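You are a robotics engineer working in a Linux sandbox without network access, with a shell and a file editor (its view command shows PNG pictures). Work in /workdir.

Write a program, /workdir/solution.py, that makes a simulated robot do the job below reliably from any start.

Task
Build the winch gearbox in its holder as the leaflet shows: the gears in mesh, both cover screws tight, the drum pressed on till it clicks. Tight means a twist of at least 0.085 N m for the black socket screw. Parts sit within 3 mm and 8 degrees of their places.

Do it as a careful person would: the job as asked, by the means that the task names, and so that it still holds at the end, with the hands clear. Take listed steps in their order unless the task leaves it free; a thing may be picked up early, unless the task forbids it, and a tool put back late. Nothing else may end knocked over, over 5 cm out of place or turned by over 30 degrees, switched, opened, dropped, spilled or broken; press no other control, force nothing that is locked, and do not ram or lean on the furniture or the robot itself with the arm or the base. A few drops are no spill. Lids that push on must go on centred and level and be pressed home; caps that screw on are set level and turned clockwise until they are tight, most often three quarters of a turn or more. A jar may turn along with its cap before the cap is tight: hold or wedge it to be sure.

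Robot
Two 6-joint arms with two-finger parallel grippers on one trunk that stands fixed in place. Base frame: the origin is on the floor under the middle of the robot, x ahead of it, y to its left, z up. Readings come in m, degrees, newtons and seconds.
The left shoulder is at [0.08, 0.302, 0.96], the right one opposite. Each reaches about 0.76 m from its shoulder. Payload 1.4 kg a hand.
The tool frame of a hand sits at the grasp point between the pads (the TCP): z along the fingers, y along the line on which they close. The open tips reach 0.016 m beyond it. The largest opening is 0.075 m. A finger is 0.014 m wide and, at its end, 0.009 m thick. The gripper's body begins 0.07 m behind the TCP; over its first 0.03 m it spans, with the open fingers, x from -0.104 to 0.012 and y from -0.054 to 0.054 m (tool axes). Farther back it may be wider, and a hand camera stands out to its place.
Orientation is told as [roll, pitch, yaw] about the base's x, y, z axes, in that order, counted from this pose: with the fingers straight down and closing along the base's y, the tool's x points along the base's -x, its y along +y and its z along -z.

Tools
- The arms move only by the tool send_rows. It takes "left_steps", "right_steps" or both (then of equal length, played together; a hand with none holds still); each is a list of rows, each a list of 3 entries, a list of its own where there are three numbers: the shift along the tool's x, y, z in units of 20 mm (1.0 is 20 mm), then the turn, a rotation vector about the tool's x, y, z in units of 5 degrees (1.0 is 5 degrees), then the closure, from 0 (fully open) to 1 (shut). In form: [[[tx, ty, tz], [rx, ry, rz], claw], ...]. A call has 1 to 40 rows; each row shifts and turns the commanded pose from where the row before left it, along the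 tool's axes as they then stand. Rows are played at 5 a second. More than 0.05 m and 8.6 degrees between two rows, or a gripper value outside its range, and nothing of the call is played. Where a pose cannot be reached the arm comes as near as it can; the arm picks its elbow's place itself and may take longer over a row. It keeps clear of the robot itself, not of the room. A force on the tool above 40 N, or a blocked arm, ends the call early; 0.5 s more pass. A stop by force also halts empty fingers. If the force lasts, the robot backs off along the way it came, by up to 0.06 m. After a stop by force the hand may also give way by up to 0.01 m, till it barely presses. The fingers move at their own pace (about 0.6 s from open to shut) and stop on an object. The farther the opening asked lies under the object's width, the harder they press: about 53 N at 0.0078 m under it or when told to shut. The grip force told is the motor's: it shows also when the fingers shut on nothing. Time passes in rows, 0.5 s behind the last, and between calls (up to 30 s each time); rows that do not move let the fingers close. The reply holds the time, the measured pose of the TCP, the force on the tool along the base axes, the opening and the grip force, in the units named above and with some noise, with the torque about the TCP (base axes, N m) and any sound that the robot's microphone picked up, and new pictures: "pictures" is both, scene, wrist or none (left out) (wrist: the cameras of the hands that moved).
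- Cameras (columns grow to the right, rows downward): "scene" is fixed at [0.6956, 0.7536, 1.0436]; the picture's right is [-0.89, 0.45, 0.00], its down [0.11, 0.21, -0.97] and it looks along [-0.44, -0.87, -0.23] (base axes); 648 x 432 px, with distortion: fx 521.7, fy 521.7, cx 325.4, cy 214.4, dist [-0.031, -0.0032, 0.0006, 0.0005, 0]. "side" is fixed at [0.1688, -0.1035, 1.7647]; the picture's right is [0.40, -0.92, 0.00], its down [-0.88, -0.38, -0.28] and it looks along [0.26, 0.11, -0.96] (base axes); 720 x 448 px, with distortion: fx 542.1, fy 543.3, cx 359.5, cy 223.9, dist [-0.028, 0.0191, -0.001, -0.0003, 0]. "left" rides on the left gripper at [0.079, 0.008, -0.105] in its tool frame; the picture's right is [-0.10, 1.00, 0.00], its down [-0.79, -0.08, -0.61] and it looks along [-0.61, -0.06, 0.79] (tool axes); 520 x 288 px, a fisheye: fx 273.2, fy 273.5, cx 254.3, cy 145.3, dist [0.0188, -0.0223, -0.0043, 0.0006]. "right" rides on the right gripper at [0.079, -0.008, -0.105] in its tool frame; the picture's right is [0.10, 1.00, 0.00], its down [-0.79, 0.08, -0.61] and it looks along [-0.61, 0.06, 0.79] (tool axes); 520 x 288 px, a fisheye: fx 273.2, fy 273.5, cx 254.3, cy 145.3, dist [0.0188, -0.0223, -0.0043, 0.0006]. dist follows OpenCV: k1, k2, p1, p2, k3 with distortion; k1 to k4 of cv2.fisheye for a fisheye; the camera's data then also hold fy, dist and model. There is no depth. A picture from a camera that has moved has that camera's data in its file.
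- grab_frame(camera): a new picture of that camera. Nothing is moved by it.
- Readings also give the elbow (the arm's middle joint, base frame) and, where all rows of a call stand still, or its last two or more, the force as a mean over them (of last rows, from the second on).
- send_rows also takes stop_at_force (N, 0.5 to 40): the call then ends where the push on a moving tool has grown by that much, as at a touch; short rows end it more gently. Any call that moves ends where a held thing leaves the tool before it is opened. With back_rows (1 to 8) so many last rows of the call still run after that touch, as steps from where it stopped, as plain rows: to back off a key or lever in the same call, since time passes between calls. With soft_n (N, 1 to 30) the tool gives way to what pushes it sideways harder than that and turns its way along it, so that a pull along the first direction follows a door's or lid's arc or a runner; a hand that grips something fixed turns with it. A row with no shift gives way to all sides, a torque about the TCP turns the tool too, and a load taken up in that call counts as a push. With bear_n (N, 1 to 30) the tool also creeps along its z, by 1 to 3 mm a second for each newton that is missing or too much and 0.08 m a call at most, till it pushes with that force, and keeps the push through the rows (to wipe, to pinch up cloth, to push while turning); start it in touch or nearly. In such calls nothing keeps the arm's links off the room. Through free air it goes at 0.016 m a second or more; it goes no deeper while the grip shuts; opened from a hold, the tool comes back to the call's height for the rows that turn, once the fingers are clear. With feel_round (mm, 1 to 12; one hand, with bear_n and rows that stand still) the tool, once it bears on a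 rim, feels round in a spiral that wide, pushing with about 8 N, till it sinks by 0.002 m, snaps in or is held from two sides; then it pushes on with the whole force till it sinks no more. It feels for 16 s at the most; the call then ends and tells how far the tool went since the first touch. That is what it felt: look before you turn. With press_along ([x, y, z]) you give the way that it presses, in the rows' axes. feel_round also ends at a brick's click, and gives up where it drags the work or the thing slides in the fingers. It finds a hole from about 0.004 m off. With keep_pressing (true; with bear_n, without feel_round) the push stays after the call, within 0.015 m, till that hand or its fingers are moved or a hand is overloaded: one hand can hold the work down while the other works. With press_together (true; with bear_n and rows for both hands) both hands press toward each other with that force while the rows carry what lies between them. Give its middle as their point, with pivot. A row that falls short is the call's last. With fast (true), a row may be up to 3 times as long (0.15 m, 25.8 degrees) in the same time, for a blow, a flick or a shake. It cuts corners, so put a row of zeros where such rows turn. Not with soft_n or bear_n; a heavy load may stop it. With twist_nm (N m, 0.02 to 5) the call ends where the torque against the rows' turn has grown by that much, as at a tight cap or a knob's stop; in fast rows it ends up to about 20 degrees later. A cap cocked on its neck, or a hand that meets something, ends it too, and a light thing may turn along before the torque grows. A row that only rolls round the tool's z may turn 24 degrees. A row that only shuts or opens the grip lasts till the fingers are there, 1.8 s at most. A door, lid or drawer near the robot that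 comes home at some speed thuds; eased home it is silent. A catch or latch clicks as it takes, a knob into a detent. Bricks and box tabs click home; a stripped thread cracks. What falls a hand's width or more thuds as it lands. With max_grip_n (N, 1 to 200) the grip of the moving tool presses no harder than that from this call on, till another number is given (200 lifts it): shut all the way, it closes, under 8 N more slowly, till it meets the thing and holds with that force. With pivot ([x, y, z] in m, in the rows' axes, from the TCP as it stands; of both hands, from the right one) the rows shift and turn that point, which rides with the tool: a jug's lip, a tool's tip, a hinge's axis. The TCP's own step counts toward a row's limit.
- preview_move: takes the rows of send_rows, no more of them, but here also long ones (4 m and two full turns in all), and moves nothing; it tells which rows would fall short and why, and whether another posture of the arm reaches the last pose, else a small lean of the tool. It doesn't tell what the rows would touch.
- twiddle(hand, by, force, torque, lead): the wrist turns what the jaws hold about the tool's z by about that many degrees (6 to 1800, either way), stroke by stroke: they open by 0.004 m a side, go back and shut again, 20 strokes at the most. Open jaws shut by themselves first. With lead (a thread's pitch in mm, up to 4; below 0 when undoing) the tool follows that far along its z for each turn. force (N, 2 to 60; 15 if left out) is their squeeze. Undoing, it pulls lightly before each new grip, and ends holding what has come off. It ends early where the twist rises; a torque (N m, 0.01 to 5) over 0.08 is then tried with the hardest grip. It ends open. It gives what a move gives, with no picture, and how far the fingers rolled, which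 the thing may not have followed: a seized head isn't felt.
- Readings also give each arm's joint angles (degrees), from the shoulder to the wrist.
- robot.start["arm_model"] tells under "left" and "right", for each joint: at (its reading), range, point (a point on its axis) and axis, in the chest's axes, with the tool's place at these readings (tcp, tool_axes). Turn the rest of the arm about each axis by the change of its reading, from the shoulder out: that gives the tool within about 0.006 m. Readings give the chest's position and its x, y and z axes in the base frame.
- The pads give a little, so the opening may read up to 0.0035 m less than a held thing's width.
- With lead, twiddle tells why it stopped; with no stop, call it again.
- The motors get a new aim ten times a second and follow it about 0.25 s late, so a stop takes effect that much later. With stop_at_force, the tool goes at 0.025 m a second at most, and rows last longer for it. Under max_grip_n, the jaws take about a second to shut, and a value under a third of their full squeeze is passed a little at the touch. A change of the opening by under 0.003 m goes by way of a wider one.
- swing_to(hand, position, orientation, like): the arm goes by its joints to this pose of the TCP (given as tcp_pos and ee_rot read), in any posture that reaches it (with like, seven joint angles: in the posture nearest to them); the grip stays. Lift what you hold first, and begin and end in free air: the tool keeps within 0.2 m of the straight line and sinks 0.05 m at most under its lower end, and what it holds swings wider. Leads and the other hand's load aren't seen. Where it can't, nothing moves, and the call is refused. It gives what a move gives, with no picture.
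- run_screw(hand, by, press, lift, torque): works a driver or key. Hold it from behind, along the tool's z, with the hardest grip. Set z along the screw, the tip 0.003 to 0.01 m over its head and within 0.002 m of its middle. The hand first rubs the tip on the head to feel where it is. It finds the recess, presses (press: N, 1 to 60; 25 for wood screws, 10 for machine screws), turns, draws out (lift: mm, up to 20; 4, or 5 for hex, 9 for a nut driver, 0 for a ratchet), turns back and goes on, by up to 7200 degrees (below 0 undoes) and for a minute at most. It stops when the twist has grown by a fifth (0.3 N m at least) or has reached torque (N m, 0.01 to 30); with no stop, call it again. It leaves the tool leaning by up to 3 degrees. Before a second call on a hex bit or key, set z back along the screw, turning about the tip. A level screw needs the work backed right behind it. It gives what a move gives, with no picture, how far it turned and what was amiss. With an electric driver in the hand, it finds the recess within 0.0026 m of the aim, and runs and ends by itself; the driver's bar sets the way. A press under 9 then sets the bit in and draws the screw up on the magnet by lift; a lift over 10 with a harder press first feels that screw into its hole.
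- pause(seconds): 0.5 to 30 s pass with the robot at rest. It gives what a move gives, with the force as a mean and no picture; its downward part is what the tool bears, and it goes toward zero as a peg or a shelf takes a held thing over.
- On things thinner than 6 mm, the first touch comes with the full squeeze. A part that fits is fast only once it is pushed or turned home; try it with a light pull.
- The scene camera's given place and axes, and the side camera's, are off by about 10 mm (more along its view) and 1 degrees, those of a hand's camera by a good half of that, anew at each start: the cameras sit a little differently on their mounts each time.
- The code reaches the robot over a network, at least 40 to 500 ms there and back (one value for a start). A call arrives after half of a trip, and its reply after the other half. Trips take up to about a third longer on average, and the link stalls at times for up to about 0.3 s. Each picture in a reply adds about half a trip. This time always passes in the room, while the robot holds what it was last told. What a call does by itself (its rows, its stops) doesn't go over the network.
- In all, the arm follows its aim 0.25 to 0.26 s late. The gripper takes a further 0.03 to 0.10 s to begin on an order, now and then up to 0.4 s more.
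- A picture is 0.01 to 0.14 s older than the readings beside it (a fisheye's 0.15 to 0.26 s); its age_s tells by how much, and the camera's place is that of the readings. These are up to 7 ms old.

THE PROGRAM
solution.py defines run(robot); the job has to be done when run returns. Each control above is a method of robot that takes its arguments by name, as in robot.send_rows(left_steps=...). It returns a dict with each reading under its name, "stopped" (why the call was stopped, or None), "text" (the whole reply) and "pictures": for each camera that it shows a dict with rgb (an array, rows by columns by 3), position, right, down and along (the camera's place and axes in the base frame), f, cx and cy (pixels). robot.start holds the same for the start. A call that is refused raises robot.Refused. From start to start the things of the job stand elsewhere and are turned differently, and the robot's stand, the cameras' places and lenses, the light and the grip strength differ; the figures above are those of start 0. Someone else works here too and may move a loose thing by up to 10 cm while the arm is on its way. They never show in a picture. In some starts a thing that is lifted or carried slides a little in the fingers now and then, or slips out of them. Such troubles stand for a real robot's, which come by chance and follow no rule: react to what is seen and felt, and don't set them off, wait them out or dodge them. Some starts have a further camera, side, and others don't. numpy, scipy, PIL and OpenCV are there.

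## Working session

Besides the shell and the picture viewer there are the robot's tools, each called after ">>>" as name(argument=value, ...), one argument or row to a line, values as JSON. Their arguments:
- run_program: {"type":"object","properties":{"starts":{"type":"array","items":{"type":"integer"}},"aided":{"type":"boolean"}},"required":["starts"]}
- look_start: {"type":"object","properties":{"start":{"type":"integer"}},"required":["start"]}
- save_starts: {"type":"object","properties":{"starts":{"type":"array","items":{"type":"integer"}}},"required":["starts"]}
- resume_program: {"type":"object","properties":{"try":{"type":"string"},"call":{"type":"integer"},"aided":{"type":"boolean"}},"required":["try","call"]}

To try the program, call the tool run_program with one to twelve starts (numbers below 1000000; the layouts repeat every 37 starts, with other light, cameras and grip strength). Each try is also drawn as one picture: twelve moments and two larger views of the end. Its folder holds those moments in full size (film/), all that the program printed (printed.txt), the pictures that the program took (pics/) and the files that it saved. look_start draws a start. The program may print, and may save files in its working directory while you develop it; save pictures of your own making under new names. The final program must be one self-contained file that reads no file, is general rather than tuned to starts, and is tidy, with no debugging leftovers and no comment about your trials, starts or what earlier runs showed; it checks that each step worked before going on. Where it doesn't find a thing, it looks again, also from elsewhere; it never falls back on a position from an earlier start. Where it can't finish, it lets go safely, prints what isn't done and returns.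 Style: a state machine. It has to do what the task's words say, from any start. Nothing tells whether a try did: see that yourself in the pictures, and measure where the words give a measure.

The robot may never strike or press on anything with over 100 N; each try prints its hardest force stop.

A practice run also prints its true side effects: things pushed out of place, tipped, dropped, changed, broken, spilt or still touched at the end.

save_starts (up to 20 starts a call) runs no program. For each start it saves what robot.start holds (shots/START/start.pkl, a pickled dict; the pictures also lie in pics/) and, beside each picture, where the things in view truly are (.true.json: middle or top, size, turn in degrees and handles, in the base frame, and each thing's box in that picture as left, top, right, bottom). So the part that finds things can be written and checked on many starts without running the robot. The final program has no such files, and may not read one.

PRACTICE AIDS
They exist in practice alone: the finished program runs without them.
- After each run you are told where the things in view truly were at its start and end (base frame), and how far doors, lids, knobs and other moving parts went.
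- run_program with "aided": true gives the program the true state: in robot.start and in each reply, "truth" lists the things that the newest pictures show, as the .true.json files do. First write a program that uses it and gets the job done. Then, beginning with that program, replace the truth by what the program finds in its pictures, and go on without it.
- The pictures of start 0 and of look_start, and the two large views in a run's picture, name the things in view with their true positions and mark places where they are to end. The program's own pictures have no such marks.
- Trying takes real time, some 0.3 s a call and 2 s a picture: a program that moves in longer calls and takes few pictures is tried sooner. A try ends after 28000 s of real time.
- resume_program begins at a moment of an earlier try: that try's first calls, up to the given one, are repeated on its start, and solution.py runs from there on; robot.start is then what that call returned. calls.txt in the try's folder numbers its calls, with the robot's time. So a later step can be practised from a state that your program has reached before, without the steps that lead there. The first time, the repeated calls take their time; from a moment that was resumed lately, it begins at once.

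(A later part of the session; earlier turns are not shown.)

```bash
cd /workdir && cat src/f_bench.py
```

```text
# --------------------------------------------------------------------------
# Finding what is on the table
# --------------------------------------------------------------------------

WOOD = ('beech', 'table', 'bronze')
DARK = ('black', 'grey')
STEEL = ('grey', 'white', 'black', 'glass')
COLOURS_OF = {'bush': ('bronze',), 'short shaft': STEEL, 'long shaft': STEEL, 'spacer': DARK,
              'orange gear': ('orange',), 'pinion': ('white',), 'blue gear': ('blue',),
              'cover': ('glass',), 'screw': DARK, 'drum': ('red',)}
CELL = 2 * MM
CELLS = np.stack(np.meshgrid(*(c + (np.arange(n // 2) + 0.5) * CELL for c, n in zip(Relief.CORNER, Relief.SIZE)),
                             [0.0], indexing='ij'), -1)[:, :, 0]


def cell_of(points):
    return tuple(np.clip(((points[..., :2] - Relief.CORNER) / CELL).astype(int), 0, np.array(CELLS.shape[:2]) - 1).T)


class Thing:
    """A part of the gearbox, and where it is."""

    def __init__(self, kind, pose):
        self.kind, self.pose = kind, pose
        self.shape = SHAPES[kind]

    def solids(self):
        return [self.pose @ solid for solid in self.shape.solids()]

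    @property
    def middle(self):
        return self.pose @ at((0, 0), self.shape.height / 2)

    @property
    def lying(self):
        return self.pose.R[2, 2] < 0.7

    def bearings(self):
        """Itself, and the ways in which it could lie on its side at the same place."""
        things = [self]
        if self.kind == 'screw':
            for yaw in range(0, 360, 30):
                R = spin(yaw) @ turn([0, np.radians(75), 0])
                things.append(Thing(self.kind, Pose(self.pose.p + UP * 4.7 * MM - R[:, 2] * self.shape.height / 2, R)))
        return things

    def likeness(self, shot):
        return likeness(shot, self.solids(), COLOURS_OF[self.kind])


def likeness(shot, solids, colours):
    """How well a silhouette agrees with the pixels of these colours, from 0 to 1.

    Also gives how many of its pixels are in view, and how far the colours lie off it, in pixels.
    """
    corners = shot.project(np.concatenate(solids))
    low = np.maximum(corners.min(0) - 8, 0).astype(int)
    high = np.minimum(corners.max(0) + 9, shot.hidden.shape[::-1]).astype(int)
    if (high - low < 12).any():
        return 0.0, 0, np.zeros(2)
    crop = np.s_[low[1]:high[1], low[0]:high[0]]
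    whole = shot.paint(solids)[crop]
    inside = whole & ~shot.hidden[crop]
    own = shot.coloured(colours, crop) & grown(whole, 4)
    if inside.sum() < 0.25 * whole.sum() or not (own & inside).any():
        return 0.0, inside.sum(), np.zeros(2)
    found = own | (inside & shot.coloured(STEEL, crop))
    offset = np.mean(np.nonzero(found), 1) - np.mean(np.nonzero(inside), 1)
    score = (found & inside).sum() / (found | inside).sum() * min(1, 1.6 * own[inside].mean())
    return score, inside.sum(), offset[::-1]


def agreement(shots, solids, colours):
    """The likeness in the two best of the pictures that show the solids large enough."""
    scores = [score * min(1, pixels / 60) for score, pixels, _ in (likeness(s, solids, colours) for s in shots)]
    return np.mean(sorted(scores)[-2:])


def centred(shot, thing):
    """The thing, shifted on its level till it lies on its colour in the picture."""
    for _ in range(3):
        middle = thing.middle
        way = shot.on_level(shot.project(middle) + thing.likeness(shot)[2], middle[2]) - middle
        thing = Thing(thing.kind, thing.pose.shifted(way))
    return thing


def shaft_fit(shot, pose, doubt):
    """A shaft's pose in the block, the share of its edges found, and that of a long one's upper end."""
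    pose, share = align(shot, above(SHAPES['short shaft'], BLOCK_TOP - HOLE_FLOOR + 2 * MM), pose,
                        freedom((0.7, 0.7, 0), (doubt, doubt, 0)), 1.5)
    upper = above(SHAPES['long shaft'], SHAPES['short shaft'].height + 3 * MM)
    return pose, share, align(shot, upper, pose, freedom((0.3, 0.3, 0)))[1]


def top_view(shots, colours, z, farthest=0.5):
    """For each of CELLS, the share of the views that show these colours at that height; -1 if none."""
    votes, total = np.zeros((2,) + CELLS.shape[:2], np.float32)
    for shot in shots:
        way = CELLS + (UP * z - shot.pose.p)
        near = (norm(way) < farthest) & (way @ shot.pose.R[:, 2] > 0.5 * norm(way))
        uv = shot.project(way[near] + shot.pose.p)
        seen = shot.shows(uv)
        near[near] = seen
        u, v = np.rint(uv[seen]).astype(int).T
        weight = norm(way[near]) ** -3
        votes[near] += weight * shot.coloured(colours)[v, u]
        total[near] += weight
    return np.where(total > 0, votes / (total + 1e-9), -1)


def find_slab(view, half):
    """The level frame of the rectangle that stands out best in a top view, and how well."""
    reach = int((norm(half) + 0.012) / CELL)
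    spots = np.dstack(np.meshgrid(*[np.arange(-reach, reach + 1) * CELL] * 2, indexing='ij'))
    best = Pose([0, 0, TABLE]), 0.0
    for yaw in range(-90, 90, 3):
        beyond = (abs(spots @ spin(yaw)[:2, :2]) - half).max(2)
        inside, around = beyond < 0, (beyond > 0) & (beyond < 0.01)
        merit = cv2.filter2D(np.maximum(view, 0), -1, np.float32(inside / inside.sum() - around / around.sum()))
        if merit.max() > best[1]:
            best = Pose(at(CELLS[np.unravel_index(merit.argmax(), merit.shape)], TABLE), spin(yaw)), merit.max()
    return best


def nearest_views(shots, points):
    """The two pictures that show the points best."""
    rated = [(shot.shows(shot.project(points)).mean(), norm(shot.pose.p - points.mean(0)), shot) for shot in shots]
    return [shot for share, _, shot in sorted(rated, key=lambda r: r[1] / (r[0] ** 2 + 1e-6))[:2] if share > 0.5]


def fit_slab(shots, outline, pose, turns=(0, 180)):
    """The best fit of an outline near a rough pose, which may be the wrong way round."""
    fits = []
    for yaw in turns:
        fit, shares = Pose(pose.p, spin(yaw) @ pose.R), [0.0]
        for k, shot in enumerate(nearest_views(shots, pose @ outline(UP)[0])):
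            fit, share = align(shot, outline, fit, freedom((0, 0, 2), (3, 3, 0)), 0 if k else 2.5)
            shares.append(share)
        fits.append((fit, np.mean(shares[1:] or shares)))
    return max(fits, key=lambda fit: fit[1])


def find_case(shots):
    pose, merit = find_slab(top_view(shots, ('purple',), TABLE + FLOOR, 0.35), CASE_HALF)
    if merit < 0.3:
        return None
    pose, share = fit_slab(shots, case_outline, pose)
    filled = max(likeness(shot, [pose @ solid for solid in CASE_SOLIDS], ('purple',))[0] for shot in shots)
    return pose if share > 0.5 and filled > 0.8 else None


def covers(pose, half, point):
    return (abs((pose.inv() @ point)[:2]) < half).all()


class Bench:
    """The table as far as it is known: the case, the parts, and all that is in the way."""

    def __init__(self):
        self.case = self.block = self.rest = None
        self.loose, self.fitted = [], []
        self.ground = np.zeros(CELLS.shape[:2], np.uint8)
        self.mat = self.bare = np.zeros(CELLS.shape[:2], bool)

    def fixtures(self):
        stem = box((5 * MM, 5 * MM), 0, 80 * MM, (0, KEY_HOLE))
        groups = ((self.case, CASE_SOLIDS + [HOLDER]), (self.block, [BLOCK, stem, KEY_HANDLE]), (self.rest, REST_BARS))
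        return [pose @ solid for pose, solids in groups if pose for solid in solids]

    def relief(self, without=()):
        things = [thing for thing in self.loose + self.fitted if thing not in without]
        return Relief(self.ground, self.fixtures() + [solid for thing in things for solid in thing.solids()])

    def of_kind(self, kind):
        return [thing for thing in self.loose if thing.kind == kind]

    def at_place(self, place):
        """The fitted parts on the axis at this place of the case."""
        axis = self.case @ at((0, place), 0)
        return [thing for thing in self.fitted if norm((thing.pose.p - axis)[:2]) < 4 * MM]

    def with_moved(self, thing, there):
        """The bench as it would be with a loose thing at another place."""
        bench = copy.copy(self)
        bench.loose = [there if other is thing else other for other in self.loose]
        return bench

    def find_again(self, shots, lost):
        """Looks for one thing in new pictures; whether it was found."""
        others = self.loose = [thing for thing in self.loose if thing is not lost]
        found = self.sight_cover(shots) if lost.kind == 'cover' else self.sightings(shots, [lost.kind], others)
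        self.loose = others + found
        return bool(found)

    def read(self, shots, wanted):
        """Takes in a round of pictures. wanted are the kinds of the parts that are not fitted yet."""
        self.read_ground(shots)
        self.read_block(shots)
        self.loose = self.sight_cover(shots) if 'cover' in wanted else []
        self.loose += self.sightings(shots, wanted)

    def read_block(self, shots):
        """The block is found by the red key that stands at one of its ends."""
        key = find_slab(top_view(shots, ('red',), TABLE + KEY_HANDLE[:, 2].mean()), KEY_HANDLE.max(0)[:2] - (0, KEY_HOLE))[0]
        guesses = [key @ Pose([0, 0, 0], spin(yaw + half)) @ Pose([0, -KEY_HOLE, 0])
                   for yaw in (-6, -3, 0, 3, 6) for half in (0, 180)]
        fits = [fit_slab(shots, block_outline, guess, (0,)) for guess in guesses + [self.block] if guess]
        pose, share = max(fits, key=lambda fit: fit[1] + agreement(shots, [fit[0] @ BLOCK], WOOD))
        if share > 0.25:
            self.block = pose

    def shafts_in_block(self, shots):
        """A rating for each length of shaft in each hole of the block that holds one."""
        for y in BLOCK_HOLES:
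            pose = Pose(self.block @ at((0, y), HOLE_FLOOR))
            fits = [shaft_fit(shot, pose, 1) for shot in nearest_views(shots, pose.p[None] + UP * 0.04)]
            if fits and np.mean([fit[1] for fit in fits]) > 0.42:
                yield 1.5, Thing('short shaft', pose)
                yield 1.5 + np.mean([fit[2] for fit in fits]), Thing('long shaft', pose)

    def sight_cover(self, shots):
        """The cover, on its rest or flat on the table."""
        found = []
        for z in (REST_TOP, 0) if self.rest else (REST_TOP,):
            pose, merit = find_slab(top_view(shots, ('glass',), TABLE + z + 4 * MM), CASE_HALF)
            if merit > 0.3:
                found.append(fit_slab(shots, SHAPES['cover'].outline, pose.shifted(UP * z)))
        if not found:
            return []
        pose = max(found, key=lambda fit: fit[1])[0]
        if pose.p[2] > TABLE + REST_TOP / 2:
            self.rest = pose.shifted(-UP * REST_TOP)
        return [Thing('cover', pose)]

    def read_ground(self, shots):
        """Maps the mat, the bare table, and the height of the large things that stand on it.

        Dark things count as boxes; white ones, like the leaflet, rise away from the robot.
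        """
        teal, wood, dark, white = (top_view(shots, colours, MAT) for colours in
                                   (('mat',), ('table', 'beech'), DARK, ('white',)))
        _, patches, stats, _ = cv2.connectedComponentsWithStats(np.uint8(grown(grown(teal > 0.5, -2), 4)))
        if len(stats) < 2:
            raise Trouble('the cutting mat is not in view')
        self.mat = grown(patches == 1 + stats[1:, cv2.CC_STAT_AREA].argmax(), -2)
        self.bare = self.mat | (wood > 0.3)
        near, right = np.percentile(CELLS[self.bare][:, :2], 0.3, axis=0)
        other = (teal >= 0) & (teal + wood < 0.12) & (CELLS[..., 0] > near + 0.015) & (CELLS[..., 1] > right + 0.015)
        boxes = grown(grown(other & (dark > 0.5), -9), 9)
        _, patches = cv2.connectedComponents(np.uint8(grown(grown(other & ~boxes, -7), 7)))
        slopes = (np.bincount(patches.ravel(), white.ravel() > 0.6) * CELL ** 2 > 0.003)[patches] & (patches > 0)
        depth = np.zeros(slopes.shape)
        for k in range(1, len(depth)):
            depth[k] = np.where(slopes[k] | ((teal[k] < 0) & (depth[k - 1] > 0)), depth[k - 1] + CELL, 0)
        heights = np.maximum(np.where(depth > 0, 1.45 * depth + 8 * MM, 0), grown(boxes, 13) * 0.08)
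        self.ground = np.minimum(heights / MM, 255).astype(np.uint8)

    def floor_at(self, point):
        """The height on which a part stands at this point; None where none is to be expected."""
        for cover in self.of_kind('cover'):
            if covers(cover.pose, CASE_HALF - 2 * MM, point):
                return cover.pose.p[2] + cover.shape.height
        if covers(self.case, HOLDER.max(0)[:2], point) or (self.block and covers(self.block, BLOCK_HALF, point)):
            return None
        return TABLE

    def on_table(self, thing):
        """Whether the thing has bare table around it, or stands on the cover."""
        around = ring(thing.shape.radius + 9 * MM, 0, 24, thing.middle)[0]
        return thing.pose.p[2] > TABLE + 5 * MM or self.bare[cell_of(around)].mean() > 0.45

    def blobs(self, shots, kind):
        """Places for a thing of this kind under the blobs of its colour, each with its nearest picture."""
        shape, found = SHAPES[kind], []
        floors = {TABLE} | {cover.pose.p[2] + cover.shape.height for cover in self.of_kind('cover')}
        for shot in shots:
            mask = grown(grown(shot.coloured(COLOURS_OF[kind]), 1), -1)
            _, _, stats, centres = cv2.connectedComponentsWithStats(np.uint8(mask))
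            for z in floors:
                feet = shot.on_level(centres[1:], z + shape.height / 2) - UP * shape.height / 2
                away = norm(feet - shot.pose.p)
                size = stats[1:, cv2.CC_STAT_AREA] * (away / shot.focal[0]) ** 2
                size /= shape.radius * (1.8 * shape.radius + shape.height)
                for k in np.nonzero((away < 0.42) & (size > 0.25) & (size < 2.5))[0]:
                    thing = Thing(kind, Pose(at(feet[k], z)))
                    if self.floor_at(thing.pose.p) == z and self.on_table(thing):
                        found.append((away[k] / min(size[k], 0.7), thing, shot))
        kept = []
        for _, thing, shot in sorted(found, key=lambda blob: blob[0]):
            if sum(norm(thing.pose.p - other.pose.p) < 6 * MM for other, _ in kept) < 2:
                kept.append((thing, shot))
        return kept

    def sightings(self, shots, wanted, known=()):
        """The likeliest places of the wanted parts, apart from the known things."""
        rated = list(self.shafts_in_block(shots)) if self.block else []
        for kind in sorted(set(wanted) - {'cover', 'short shaft', 'long shaft'}):
            for thing, shot in self.blobs(shots, kind):
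                for bearing in thing.bearings():
                    guess = centred(shot, bearing)
                    if guess.likeness(shot)[0] < 0.35:
                        continue
                    colour = agreement(shots, guess.solids(), COLOURS_OF[kind])
                    edges = [align(view, guess.shape.outline, centred(view, guess).pose, freedom(shifts=(1, 1, 0)))[1]
                             for view in nearest_views(shots, guess.middle[None])]
                    if colour > 0.3 and edges:
                        rated.append((np.mean(edges) + 0.3 * colour - 0.05 * guess.lying, guess))
        found, wanted = [], list(wanted)
        for score, thing in sorted(rated, key=lambda pair: -pair[0]):
            apart = all(norm((thing.middle - other.middle)[:2]) > thing.shape.radius + other.shape.radius
                        for other in found + [other for other in known if other.kind != 'cover'])
            if score > 0.35 and apart and thing.kind in wanted:
                wanted.remove(thing.kind)
                found.append(thing)
                thing.score = score
        return found
```

```bash
cd /workdir && cat src/g_plan.py
```

```text
# --------------------------------------------------------------------------
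# How to take a part, where to put it, and the way there
# --------------------------------------------------------------------------

# A step of the leaflet: the part, its place along the case, and the heights over the table
# at which its foot enters and at which it is seated.
Step = collections.namedtuple('Step', 'kind place entry seat')
LEAFLET = [Step(kind, place, entry * MM, seat * MM) for kind, place, entry, seat in (
    ('bush', IN, 16, 8), ('bush', MID, 16, 8), ('bush', OUT, 16, 8),
    ('short shaft', IN, 21.5, 7.5), ('short shaft', MID, 21.5, 7.5), ('long shaft', OUT, 21.5, 7.5),
    ('spacer', OUT, 65.5, 21.5), ('orange gear', MID, 50.5, 21.5), ('pinion', IN, 50.5, 21.5),
    ('blue gear', OUT, 65.5, 30.5), ('cover', 0, 65.5, 42),
    ('screw', SCREW_HOLES[0], 48, 42), ('screw', SCREW_HOLES[1], 48, 42), ('drum', OUT, 65.5, 48))]

# How far over a part's foot the fingertips end, its width there, and the most that the
# fingers may lean when it is fitted.
Grip = collections.namedtuple('Grip', 'height width lean')
GRIPS = {kind: Grip(height * MM, width * MM, lean) for kind, height, width, lean in (
    ('bush', 8.4, 17, 25), ('short shaft', 31, 6, 50), ('long shaft', 46, 6, 50), ('spacer', 2, 11, 20),
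    ('orange gear', 10.5, 18, 15), ('pinion', 10.5, 11, 15), ('blue gear', 2, 48, 15),
    ('cover', 1, 54, 15), ('screw', 10.7, 10, 25), ('drum', 8, 30, 15))}
TILTS = (0, 5, -7, 10, 15, 20, 25, 30, 40, 50)
LET_GO = 7 * MM                     # how much wider than a part the fingers open to leave it


def grasp_of(thing, yaw, tilt, roll=0.0):
    """The tool's pose for gripping a thing, with the heading counted from the thing's own."""
    grip, slope = GRIPS[thing.kind], np.sin(np.radians(abs(roll)))
    point = thing.pose @ at((0, 0), grip.height)
    point[2] = max(point[2], TABLE + 1.2 * MM + (grip.width / 2 + 14 * MM) * slope)
    return tips_at(point, attitude(thing.pose.yaw + yaw, tilt, roll))


def swivel(arm, pose):
    """The tool's heading, counted from the direction in which the arm reaches out."""
    out = pose.p - arm_base(arm.hand)
    return wrap(pose.yaw - np.degrees(np.arctan2(out[1], out[0])))


def rate(arm, relief, pose, widths, rise, sight):
    """How good a pose is by reach, room and the view of the points sight; -inf if impossible."""
    if abs(swivel(arm, pose)) > 125 or posture(arm.hand, pose)[2] < -0.025:
        return -np.inf
    spare = arm.spare(pose, rise)
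    room = relief.room(pose, *widths) if spare > 3 * MM else 0
    if not room:
        return -np.inf
    view = relief.seen((pose.shifted(UP * rise / 2) @ arm.mount).p, sight)
    across = max(0, -SIDE[arm.hand] * pose.p[1])
    return (min(spare / 0.03, 1) + min(np.log(room), 1.8) + 2 * view - (swivel(arm, pose) / 110) ** 2 / 2
            - 5 * across)


class Plan:
    """Which arm takes a thing and how, and the pose in which the thing is to be left."""

    def __init__(self, arm, thing, angles, opening):
        self.arm, self.thing, self.angles, self.opening = arm, thing, angles, opening
        self.merit = self.goal = self.step = None

    def grasp(self):
        return grasp_of(self.thing, *self.angles)

    def held(self):
        return self.grasp().inv() @ self.thing.pose


def best(plans):
    return max((plan for plan in plans if plan and plan.merit > -np.inf), key=lambda plan: plan.merit, default=None)


def plan_grasp(arm, thing, relief, tilt, roll=0, askew=False):
    """The best way for this arm to take the thing with this lean of the fingers, or None."""
    width = GRIPS[thing.kind].width
    sight = thing.pose @ ring(width / 2, max(GRIPS[thing.kind].height, 3 * MM), 8)[0]
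    if thing.kind == 'cover':
        ways = [(side + skew, abs(skew)) for side in (-90, 90) for skew in (range(-25, 26, 5) if askew else (0,))]
    else:
        ways = [(yaw, 0) for yaw in range(-180, 180, 6 if askew else 12)]
    for spread in (14 * MM, 8 * MM):
        plans = []
        for yaw, skew in ways:
            across = (width + 14 * MM * np.sin(np.radians(skew))) / np.cos(np.radians(skew))
            plan = Plan(arm, thing, (yaw, tilt, roll), min(across + spread, OPENING))
            plan.merit = (rate(arm, relief, plan.grasp(), (width, plan.opening), 0.02, sight)
                          - 0.04 * (abs(tilt) + skew + 2 * abs(roll)) + 50 * spread)
            plans.append(plan)
        if best(plans):
            return best(plans)
    return None


def plan_goal(arm, kind, held, place, rise, relief, yaws):
    """The merit and the pose of the best of these turns for leaving a held part at a place."""
    width = GRIPS[kind].width
    sight = place @ ring(5 * MM, min(rise, 0.01), 8)[0]
    goals = [Pose(place.p, spin(yaw) @ place.R) for yaw in yaws]
    return max(((rate(arm, relief, goal @ held.inv(), (width, width + LET_GO), rise, sight), goal) for goal in goals),
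               key=lambda rated: rated[0])


def plan_fitting(arms, bench, thing, step):
    """The best way to take a thing straight to its seat, or None."""
    around = bench.relief([thing])
    within = bench.relief([thing] + bench.at_place(step.place))
    seat = bench.case @ Pose([0, step.place, step.seat])
    yaws = (0,) if thing.kind == 'cover' else range(0, 360, 12)
    plans = []
    for arm in arms:
        for tilt in (tilt for tilt in TILTS if tilt <= GRIPS[thing.kind].lean):
            plan = plan_grasp(arm, thing, around, tilt)
            if plan:
                merit, plan.goal = plan_goal(arm, thing.kind, plan.held(), seat, step.entry - step.seat + 0.015,
                                             within, yaws)
                plan.merit, plan.step = plan.merit + merit, step
                if plan.merit > -np.inf and any(p.arm is arm and p.merit > plan.merit for p in plans):
                    break
                plans.append(plan)
    return best(plans)


def free_spots(bench, thing, relief):
    """Some places on the mat with room for the thing and the fingers, the handiest first."""
    taken = (relief.layers[1][::2, ::2] > 0) | ~bench.mat
    free = cv2.distanceTransform(np.uint8(~taken), cv2.DIST_L2, 5)[::4, ::4] * CELL
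    spots = CELLS[::4, ::4] + UP * TABLE
    need = min(thing.shape.radius, CASE_HALF[0]) + 0.012
    out = np.min([norm(spots[..., :2] - arm_base(hand)[:2]) for hand in HANDS], 0)
    cost = 3 * abs(out - 0.4) + norm(spots - thing.pose.p) - 6 * np.minimum(free, need + 0.035)
    kept = []
    for spot in spots[free > need][np.argsort(cost[free > need])]:
        if len(kept) < 14 and all(norm(spot - other) > 0.03 for other in kept):
            kept.append(spot)
    return kept


def plans_aside(arms, bench, thing):
    """Ways to set a thing down on a free place of the mat."""
    relief = bench.relief([thing])
    plans = (list(filter(None, (plan_grasp(arm, thing, relief, tilt) for arm in arms for tilt in TILTS)))
             or list(filter(None, (plan_grasp(arm, thing, relief, tilt, roll, True) for arm in arms
                                   for tilt in (-20, -10, 20, 30, 40, 45, 50) for roll in (-10, -5, 0, 5, 10)))))
    spots = free_spots(bench, thing, relief)
    for plan in sorted(plans, key=lambda plan: -plan.merit)[:3]:
        for spot in spots:
            yaws = [yaw for yaw in range(-180, 180, 15) if relief.lift(Pose(spot, spin(yaw)) @ thing.shape.skin()) <= 0]
            if yaws:
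                merit, plan.goal = plan_goal(plan.arm, thing.kind, plan.held(), Pose(spot), 0.02, relief, yaws)
                if merit > -np.inf:
                    yield plan


def plan_staging(arms, bench, thing, step):
    """A way to set a thing down where it can be taken up again for its step, or None."""
    for plan in itertools.islice(plans_aside(arms, bench, thing), 8):
        there = Thing(thing.kind, plan.goal)
        if plan_fitting(arms, bench.with_moved(thing, there), there, step):
            return plan
    return None


def within_reach(arm, pose):
    """The pose, drawn toward the middle of the arm's range as far as it needs to be reached."""
    base = arm_base(arm.hand)
    middle = at(base + 0.33 * unit(unit(at(pose.p - base, 0)) + [0.5, 0, 0]), pose.p[2] + 0.02)
    for _ in range(12):
        lack = 4 * MM - arm.spare(pose)
        if lack < 0:
            break
        pose = pose.shifted(unit(middle - pose.p) * min(lack + 2 * MM, 0.03))
    return pose


def way_over(arm, start, goal, relief, skin):
    """Poses on a level way from over start to over goal, on which the skin clears everything."""
    turns = swivel(arm, start), swivel(arm, goal)
    leans = np.array([[start.tilt, start.roll], [goal.tilt, goal.roll]])
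    count = 2 + int(max(norm(goal.p - start.p) / 0.035, norm(leans[1] - leans[0]) / 6,
                        (abs(turns[1] - turns[0]) + abs(wrap(goal.yaw - turns[1] - start.yaw + turns[0]))) / 9))
    level = max(start.p[2], goal.p[2])
    for _ in range(3):
        poses = []
        for share in np.linspace(0, 1, count):
            point = at(start.p + (goal.p - start.p) * share, level)
            yaw = turns[0] + (turns[1] - turns[0]) * share - swivel(arm, Pose(point))
            poses.append(within_reach(arm, Pose(point, attitude(yaw, *(leans[0] + (leans[1] - leans[0]) * share)))))
        lack = max(relief.lift(pose @ skin) for pose in poses) + 0.012
        if lack < MM:
            break
        level += lack
    return poses


def way_up(arm, pose, level):
    """Poses from this one up to a level, as straight as the arm's reach allows."""
    poses = [pose]
    for height in np.arange(pose.p[2] + 0.015, level, 0.015):
        poses.append(within_reach(arm, Pose(at(poses[-1].p, height), pose.R)))
    return poses


def plan_turning(arms, bench, screw):
    """The arm, and the headings from and to which its upright fingers can turn a screw clockwise."""
    relief, width = bench.relief([screw]), GRIPS['screw'].width
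    point = at(screw.pose.p, TABLE + POST_TOP + Cover.height + 2 * MM + HEEL[2])
    yaws, options = np.arange(-130, 131, 10), []
    for arm in arms:
        ahead = -swivel(arm, Pose(point))
        merits = np.array([rate(arm, relief, Pose(point, attitude(ahead + yaw, 0)), (width, width + 9 * MM), 0.02,
                                point[None]) for yaw in yaws])
        options += [(merits[k:k + count].mean() + 0.5 * count, arm, ahead + yaws[k + count - 1], ahead + yaws[k])
                    for count in range(4, 14) for k in range(len(yaws) - count + 1)]
    merit, *plan = max(options, key=lambda option: option[0])
    if merit == -np.inf:
        raise Trouble('there is no room to turn the screw')
    return plan
```

```bash
cd /workdir && cat src/h_job.py; cat dev/jobdev.py ex/e18.py mk.sh last.sh
```

```text
# --------------------------------------------------------------------------
# The job
# --------------------------------------------------------------------------

# Views as (x, y, z, yaw, tilt) for the left hand, mirrored for the right. The first are for
# finding the case; in the survey, x and y count from the case.
OVERVIEWS = ((0.25, 0.02, 0.92, -15, -10), (0.33, 0.06, 0.88, -15, -10), (0.36, 0.0, 0.92, -40, 0),
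             (0.28, 0.12, 0.92, -10, -10))
SURVEY = ((-0.11, 0.06, 0.88, -10, -15), (0.01, 0.06, 0.87, -15, -10), (0.13, 0.11, 0.88, -15, 15),
          (0.14, 0.25, 0.88, 25, 5), (0.09, 0.32, 0.87, -60, -15), (0.0, 0.20, 0.87, 30, -15),
          (-0.10, 0.25, 0.88, 0, -15))
PARK = (0.24, 0.43, 0.95, 0, 0)

# Where to aim on further tries at a hole: millimetres ahead of and beside its middle.
AIMS = ((0, 0), (0, 0), (0, 0), (0.6, 0), (-0.6, 0), (0, 0.6), (0, -0.6), (0, 0), (1.1, 0), (-1.1, 0))
TOOTH = {'pinion': 36, 'blue gear': 12}     # degrees from one tooth to the next
TIGHT = 0.12                                # N m
MOST_TROUBLES = 6                           # in one step


def view_of(arm, view, origin=(0.0, 0.0)):
    x, y, z, yaw, tilt = view
    side = SIDE[arm.hand]
    return within_reach(arm, Pose([origin[0] + x, origin[1] + side * y, z], attitude(side * yaw, tilt)))


class Job:
    """The state machine: each state is a method that returns the next state."""

    def __init__(self, robot):
        self.robot = robot
        self.arms = [Arm(robot, hand) for hand in HANDS]
        self.arm = self.arms[1]
        self.bench = Bench()
        self.todo = list(LEAFLET)
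        self.plan = None
        self.held = None            # the pose of the part in the hand, in the tool frame
        self.target = None          # the pose in which that part is about to enter
        self.troubles = 0

    def run(self):
        state = self.orient
        while state:
            try:
                state = state()
            except (Trouble, self.robot.Refused) as trouble:
                print(f'{state.__name__}: {trouble}')
                self.troubles += 1
                state = None if state == self.finish else self.recover if self.troubles < MOST_TROUBLES else self.finish
        for step in self.todo:
            print(f'not done: the {step.kind}')

    # ---- moving ----

    def use(self, arm):
        """Makes this the working arm, with the other one out of its way."""
        if arm is not self.arm:
            self.travel(view_of(self.arm, PARK))
            self.arm = arm

    def travel(self, goal):
        """Takes the hand up, over everything, and down to a pose."""
        arm, start = self.arm, self.arm.pose
        skin = gripper_skin(round(max(arm.width, OPENING * (1 - arm.claw)), 2))
        if self.held:
            skin = np.r_[skin, self.held @ self.plan.thing.shape.skin()]
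        over = way_over(arm, start, goal, self.bench.relief(), skin)
        rise, fall = way_up(arm, start, over[0].p[2]), way_up(arm, goal, over[-1].p[2])
        reply = arm.move(*rise[1:], over[0], *over, over[-1], *fall[::-1], step=0.04)
        if reply['stopped']:
            raise Trouble(reply['stopped'])
        if norm(arm.pose.p - goal.p) > 0.015 or angle_between(arm.pose.R, goal.R) > 5:
            raise Trouble('the hand did not get to its place')

    def rise(self, height):
        self.arm.move(within_reach(self.arm, self.arm.pose.shifted(UP * height)), step=0.008)

    @property
    def part(self):
        """The pose of the part in the hand."""
        return self.arm.pose @ self.held

    def poise(self, pose):
        """Brings the held part to a pose in free air, from above."""
        tool = pose @ self.held.inv()
        self.arm.move(tool.shifted(UP * 2 * MM), tool, step=4 * MM)
        self.arm.trim(tool, 0.35 * MM)

    def sink(self, level, force=6.0):
        """Lowers the held part till its foot is at this level or meets something; its height then."""
        for _ in range(3):
            before = self.part.p[2]
            stopped = self.arm.shift(-UP * (before - level + 3 * MM), step=1.5 * MM, stop_at_force=force)['stopped']
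            self.check_grip()
            if stopped or self.part.p[2] < level + MM:
                break
        return self.part.p[2]

    def check_grip(self):
        if abs(self.arm.width + 1.5 * MM - GRIPS[self.plan.thing.kind].width) > 2.8 * MM:
            raise Trouble(f'the fingers stand {self.arm.width / MM:.0f} mm apart on the {self.plan.thing.kind}')

    def let_go(self):
        self.arm.set_opening(GRIPS[self.plan.thing.kind].width + LET_GO)
        self.held = None

    # ---- seeing ----

    def measure(self, shot, outline, pose, covariance, search=2.0):
        return align(shot, outline, pose, covariance, search)

    def see_thing(self, shot, thing, doubt):
        """Measures a thing that stands where it's thought to be, give or take doubt millimetres."""
        if thing.kind.endswith('shaft'):
            pose, share, _ = shaft_fit(shot, thing.pose, doubt)
            there = share > 0.4
        else:
            start = thing if thing.kind == 'cover' else centred(shot, thing)
            pose, share = self.measure(shot, thing.shape.outline, start.pose,
                                       freedom((0, 0, 2 * (thing.kind == 'cover')), (doubt, doubt, 0)))
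            there = share > 0.15 and Thing(thing.kind, pose).likeness(shot)[0] > 0.25
        if not there:
            raise Trouble(f'the {thing.kind} is not where it was')
        thing.pose = pose

    def see_held(self, level=None):
        """Measures how the part sits in the hand. If its foot rests on a known level, that is given."""
        shot = self.arm.look()
        pose, outline = shot.tool @ self.held, self.plan.thing.shape.outline
        axes = spin(shot.tool.yaw)
        if level is None:
            doubt = freedom((0.3, 1.5, 0.3), (0.4, 0.4, 3.2), axes)
        else:
            pose, doubt = Pose(at(pose.p, level), pose.R), freedom((0.3, 1.5, 0.3), (1.3, 0.5, 0.1), axes)
        pose, share = self.measure(shot, outline, pose, doubt, 2.5)
        if share > 0.15:
            self.held = shot.tool.inv() @ pose
        return shot

    def see_case(self, shot):
        pose, share = self.measure(shot, case_outline, self.bench.case, freedom((0, 0, 0.5), (0.7, 0.7, 0)), 2)
        if share > 0.4:
            self.bench.case = pose

    def see_target(self, shot):
        """Measures where the held part has to enter."""
        step = self.plan.step
        self.see_case(shot)
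        point = self.bench.case @ at((0, step.place), step.entry)
        for shaft in self.bench.at_place(step.place):
            if shaft.kind.endswith('shaft'):
                foot = Pose(at(point, shaft.pose.p[2]))
                pose, share = self.measure(shot, above(shaft.shape, shaft.shape.height - 0.02), foot,
                                           freedom((1.2, 1.2, 0), (0.4, 0.4, 0)))
                if share > 0.35:
                    point = at(pose @ at((0, 0), shaft.shape.height), point[2])
        self.target = Pose(point, self.bench.case.R if step.kind == 'cover' else self.plan.goal.R)

    def calibrate(self, pictures):
        """Finds the camera's place on the hand and the arm's errors; gives the located pictures."""
        arm = self.arm
        arm.mount = camera_on_tool(pictures, arm.nominal, arm.width)
        arm.correction = Correction(arm.hand)
        shots = [arm.look(picture) for picture in pictures]
        if self.bench.case:
            arm.correction.terms[16:] += max(SQUARES, key=lambda shift: agreement(
                shots, [self.bench.case.shifted(-shift) @ solid for solid in CASE_SOLIDS], ('purple',)))
        return [arm.look(picture) for picture in pictures]

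    # ---- states: finding things ----

    def orient(self):
        """Looks for the case from above."""
        self.use(self.arms[0])
        pictures = [self.robot.start['pictures'][self.arm.hand]]
        for view in OVERVIEWS:
            self.travel(view_of(self.arm, view))
            pictures.append(self.arm.snap())
            if len(pictures) > 2:
                self.bench.case = find_case(self.calibrate(pictures[::-1]))
                if self.bench.case:
                    return self.survey
        raise Trouble('the case is not in view')

    def survey(self):
        """Looks over the whole table with both hands."""
        shots = []
        for arm in sorted(self.arms, key=lambda arm: arm is not self.arm):
            self.use(arm)
            arm.claw = 0.0
            pictures = []
            for view in SURVEY:
                self.travel(view_of(arm, view, self.bench.case.p))
                pictures.append(arm.snap())
            shots += [arm.look(picture) for picture in pictures] if self.bench.block else self.calibrate(pictures)
        if not self.bench.fitted:
            self.bench.case = find_case(shots) or self.bench.case
        self.bench.read(shots, [step.kind for step in self.todo])
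        return self.choose

    def search(self):
        """Looks around the place where the thing of the plan was last."""
        lost, arm = self.plan.thing, self.arm
        arm.claw, shots = 0.0, []
        for yaw in (0, -60, 60):
            heading = yaw - swivel(arm, Pose(lost.pose.p))
            self.travel(within_reach(arm, Pose(at(lost.pose.p, TABLE + 0.14), attitude(heading, -10))))
            shots.append(arm.look())
        return self.choose if self.bench.find_again(shots, lost) else self.survey

    def choose(self):
        """Plans the next step of the leaflet, or what has to be done before it."""
        if not self.todo:
            return self.finish
        step = self.todo[0]
        things = self.bench.of_kind(step.kind)
        if not things:
            self.plan = None
            raise Trouble(f'the {step.kind} was not found')
        riders = [thing for thing in self.bench.loose if step.kind == 'cover' and thing.pose.p[2] > things[0].pose.p[2] + MM
                  and covers(things[0].pose, CASE_HALF, thing.pose.p)]
        if riders:
            self.plan = next(plans_aside(self.arms, self.bench, riders[0]), None)
        else:
            self.plan = (best(plan_fitting(self.arms, self.bench, thing, step) for thing in things)
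                         or best(plan_staging(self.arms, self.bench, thing, step) for thing in things))
        if not self.plan:
            raise Trouble(f'no way was found to take the {step.kind}')
        return self.approach

    # ---- states: handling a part ----

    def approach(self):
        """Goes over the thing, and makes sure that it is there."""
        plan, thing = self.plan, self.plan.thing
        self.use(plan.arm)
        self.arm.claw = 1 - plan.opening / OPENING
        grasp, before = plan.grasp(), thing.pose.p
        clear = self.bench.relief().lift(grasp @ gripper_skin(plan.opening)) + 0.01
        self.travel(within_reach(self.arm, grasp.shifted(UP * clear)))
        self.see_thing(self.arm.look(), thing, 2.5)
        return self.choose if norm(thing.pose.p - before) > 6 * MM else self.grip

    def grip(self):
        plan, thing, arm = self.plan, self.plan.thing, self.arm
        grasp = plan.grasp()
        above_it = grasp.shifted(UP * np.clip(arm.pose.p[2] - grasp.p[2], 0.005, 0.02))
        if arm.move(above_it, grasp.shifted(UP * MM), step=5 * MM, stop_at_force=18)['stopped']:
            raise Trouble(f'the hand met something on the way down to the {thing.kind}')
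        arm.trim(grasp, MM, 2)
        self.see_thing(arm.look(), thing, 1)
        arm.trim(plan.grasp(), 0.8 * MM, 2)
        arm.set_opening(0)
        self.check_grip()
        self.held = arm.pose.inv() @ thing.pose
        self.held.p[1] = self.held.R[1, 2] * -GRIPS[thing.kind].height
        self.see_held(thing.pose.p[2])
        self.bench.loose.remove(thing)
        return self.carry

    def carry(self):
        """Brings the part over its place."""
        step, goal = self.plan.step, self.plan.goal
        if step is None:
            self.travel(goal.shifted(UP * 0.012) @ self.held.inv())
            return self.set_down
        clear = 0.028 if step.kind in ('blue gear', 'orange gear', 'drum') else 0.012
        self.travel(within_reach(self.arm, goal.shifted(UP * (step.entry - step.seat + clear)) @ self.held.inv()))
        self.check_grip()
        self.see_target(self.see_held())
        return self.twist_in if step.kind == 'bush' else self.thread

    def set_down(self):
        """Stands the part on the mat."""
        thing = self.plan.thing
        self.see_held()
        self.poise(self.plan.goal.shifted(UP * 3 * MM))
        if self.sink(TABLE) > TABLE + 3 * MM:
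            raise Trouble(f'the {thing.kind} did not get down to the mat')
        thing.pose = Pose(at(self.part.p, TABLE), spin(self.part.yaw * (thing.kind == 'cover')))
        self.let_go()
        self.bench.loose.append(thing)
        return self.choose

    def twist_in(self):
        """Works a bush into its bore, pressing and turning it to and fro."""
        arm = self.arm
        for _ in range(5):
            self.poise(self.target.shifted(UP * 1.8 * MM))
            depth = 4.5 * MM
            arm.shift(-UP * depth, step=1.5 * MM)
            for _ in range(4):
                if self.part.p[2] < self.target.p[2] - 3.2 * MM:
                    return self.seat
                more = np.clip((12 - arm.force[2]) / 4, 0.3, 2.4) * MM
                arm.wiggle(self.part.p, [7, 14, 7, 0, -7, -14, -7, 0], more)
                self.check_grip()
            if self.part.p[2] < self.target.p[2] - 3.2 * MM:
                return self.seat
            arm.move(self.target.shifted(UP * 5 * MM) @ self.held.inv(), step=3 * MM)
            self.see_target(self.see_held())
        raise Trouble('the bush does not go into its bore')

    def thread(self):
        """Finds the hole or the shaft with light touches, looking again after each miss."""
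        step = self.plan.step
        ledges = [self.target.p[2]] + [TABLE + 50.5 * MM] * (step.kind == 'cover')
        for ledge in ledges:
            for count, (ahead, beside) in enumerate(AIMS):
                aim = spin(self.arm.pose.yaw) @ np.array([ahead, beside, 0]) * MM
                if count or ledge == ledges[0]:
                    self.poise(Pose(at(self.target.p + aim, ledge + 2.5 * MM), self.target.R))
                if self.sink(ledge - 5 * MM) < ledge - 2.8 * MM:
                    break
                self.see_held(ledge)
            else:
                raise Trouble(f'the {step.kind} does not go in')
        return self.press if step.kind == 'drum' else self.seat

    def seat(self):
        """Lowers the part to its seat. A gear that stands on the teeth of its mate is turned a little."""
        step = self.plan.step
        seat = self.bench.case @ at((0, step.place), step.seat)
        for count in range(4):
            if self.sink(seat[2], 7.0 + 2 * count) < seat[2] + 2.5 * MM:
                break
            turned = spin(TOOTH.get(step.kind, 0) * 0.3) @ self.part.R
            self.poise(Pose(at(seat, self.part.p[2] + 2.5 * MM), turned))
        self.plan.thing.pose = Pose(at(seat, self.part.p[2]), self.target.R if step.kind == 'cover' else None)
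        self.let_go()
        self.bench.fitted.append(self.plan.thing)
        return self.inspect

    def inspect(self):
        """Sees whether the part has stayed where it belongs."""
        step, thing = self.plan.step, self.plan.thing
        self.rise(0.025)
        shot = self.arm.look()
        self.see_case(shot)
        seat = self.bench.case @ Pose([0, step.place, step.seat + 4 * MM])
        pose, share = self.measure(shot, thing.shape.outline, seat, freedom((1, 1, 0.5), (0.3, 0.3, 4)), 2)
        thing.pose = Pose(at(seat.p, pose.p[2]), thing.pose.R)
        if step.kind == 'screw':
            return self.tighten
        if pose.p[2] > TABLE + step.seat + 2.2 * MM:
            return self.take_again
        return self.done

    def take_again(self):
        """Grips a part that stands too high where it is, to seat it once more."""
        plan, arm = self.plan, self.arm
        self.troubles += 1
        if self.troubles >= MOST_TROUBLES:
            raise Trouble(f'the {plan.thing.kind} does not go down to its seat')
        grasp = grasp_of(plan.thing, arm.pose.yaw - plan.thing.pose.yaw, arm.pose.tilt)
        arm.move(grasp.shifted(UP * 4 * MM), grasp, step=4 * MM)
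        arm.trim(grasp, 0.6 * MM)
        arm.set_opening(0)
        self.check_grip()
        self.held = arm.pose.inv() @ plan.thing.pose
        self.bench.fitted.remove(plan.thing)
        return self.seat

    def tighten(self):
        return self.done

    def press(self):
        return self.seat

    def done(self):
        step = self.todo.pop(0)
        self.troubles = 0
        return self.choose

    # ---- states: when something went wrong, and the end ----

    def recover(self):
        if not self.bench.case:
            return self.orient
        if self.held and self.arm.width > GRIPS[self.plan.thing.kind].width - 4.5 * MM:
            return self.carry
        if self.plan is None:
            return self.survey
        self.held = None
        self.arm.set_opening(self.plan.opening)
        return self.search

    def finish(self):
        self.travel(view_of(self.arm, PARK))
        return None


def run(robot):
    Job(robot).run()
# ---- logging wrappers ----
def _truth(kind, p):
    c = [t for t in REC.truth or [] if all(w in t['name'] for w in kind.split())]
    t = min(c, key=lambda t: norm(np.array(t['centre']) - p)) if c else None
    return t and (t['centre'], t['tilt'], t['yaw'])
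def _sounds(r): return ' | '.join(l for l in r['text'].split('\n') if not any(k in l for k in ('left_', 'right_', 'chest', 't: ', 'joints allow', 'stopped in')))
def _state(name):
    f = getattr(Job, name)
    def g(self):
        L('==', name, self.todo[0].kind if self.todo else '')
        try: nxt = f(self)
        except Trouble as e: L('!! TROUBLE', e); raise
        if name == 'choose' and self.plan and self.todo:
            p = self.plan; L('   plan', p.thing.kind, mm(p.thing.pose.p), p.arm.hand, p.angles, mm(p.opening), 'goal', mm(p.goal.p), round((p.goal @ p.held().inv()).yaw), 'step' if p.step else 'ASIDE', p.merit)
        if name in ('survey', 'search'):
            b = self.bench; L('   case', mm(b.case.p), b.case.yaw, 'block', b.block and mm(b.block.p), *[f'{t.kind}{"~" * int(t.lying)} {np.round(t.pose.p * 1e3).astype(int)}' for t in b.loose])
        return nxt
    g.__name__ = name; setattr(Job, name, g)
for _n in 'orient survey search choose approach grip carry set_down twist_in thread seat inspect take_again tighten press recover finish'.split():
    if hasattr(Job, _n): _state(_n)
_measure = Job.measure
def _m(self, shot, outline, pose, cov, search=2.0):
    out, share = _measure(self, shot, outline, pose, cov, search); who = sys._getframe(1).f_code.co_name
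    L('     ', who, mm(out.p), 'd', dm(out.minus(pose)), f'share {share:.2f}', '' if shot.located else 'UNLOCATED', _truth(self.plan.thing.kind, out.p) or '' if who != 'see_case' else '')
    if who != 'see_case':
        big = np.ptp(outline(UP)[0], axis=0).max() > .06; zoomed(shot, [(outline, out)], who, 165 if big else 70)
    return out, share
Job.measure = _m
_send = Arm.send
def _s(self, rows, aim=None, **k):
    r = _send(self, rows, aim, **k); who = [sys._getframe(i).f_code.co_name for i in (1, 2)]
    if who[0] != 'trim':
        L('        ', who[1], who[0], len(rows), mm((self.pose @ JOB.held).p if JOB.held else self.pose.p), 'F', self.force.round(0), 'w', mm(self.width), _sounds(r)[:300])
    return r
Arm.send = _s
_trim = Arm.trim
def _t(self, pose, *a, **k):
    n = REC.n; _trim(self, pose, *a, **k); L('         trim', REC.n - n, 'miss', dm(self.pose.minus(pose)))
Arm.trim = _t
JOB = None; SKIP = ()
def dev_main(robot):
    global JOB
    JOB = Job(robot)
    if SKIP:
        f = Job.survey
        def survey(self):
            n = f(self); self.todo = [s for k, s in enumerate(LEAFLET) if k not in SKIP]; Job.survey = f; return n
        Job.survey = survey
    JOB.run()
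def tighten(self):
    screw = self.plan.thing; arm, first, last = plan_turning(self.arms, self.bench, screw); L('turning', arm.hand, first, last)
    self.use(arm); arm.claw = 1 - .018 / OPENING
    T = lambda z, yaw: Pose(at(screw.pose.p, z * MM + HEEL[2]), attitude(yaw, 0)); mid = (first + last) / 2
    self.travel(T(806, mid)); s = arm.look(); screw.pose, _ = self.measure(s, screw.shape.outline, screw.pose, freedom((1, 1, 0), (1, 1, .3)))
    arm.move(T(794, mid), step=.004); arm.trim(T(794, mid))
    for k in range(4):
        r = REC.twiddle(hand=arm.hand, by=720, force=15, torque=.12, lead=1.0); arm.reply = r; arm.aim = arm.reading(); L('TWIDDLE', _sounds(r), r['stopped'], arm.pose.yaw, mm(arm.pose.p), arm.width)
        s = arm.look(); self.measure(s, screw.shape.outline, screw.pose.shifted(-UP * 2 * MM), freedom((1, 1, 0), (.3, .3, 2)))
        if r['stopped'] or 'tight' in r['text'] or 'twist' in r['text']: break
    arm.claw = 1 - .018 / OPENING; self.rise(.02)
    return self.done
def press(self):
    arm = self.arm; self.sink(TABLE + self.plan.step.seat, 8)
    for k in range(10):
        r = arm.shift(-UP * .0015, step=MM, settle=2)
        if arm.force[2] > 32 or 'click' in r['text']: break
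    self.see_held(); arm.shift(UP * .003); self.plan.thing.pose = self.part; self.let_go(); self.bench.fitted.append(self.plan.thing)
    self.rise(.025); s = arm.look(); self.measure(s, SHAPES['drum'].outline, self.bench.case @ Pose([0, OUT, .05]), freedom((1, 1, 0), (.3, .3, 4)))
    return self.done
Job.tighten = tighten; Job.press = press; _state('tighten'); _state('press')
#!/bin/bash
# mk.sh exp.py : dev build
cd /workdir; cat src/*.py dev/harness.py $1 > solution.py; python3 -m py_compile solution.py && echo built
#!/bin/bash
ls -d /workdir/runs/* | tail -${1:-1}
```

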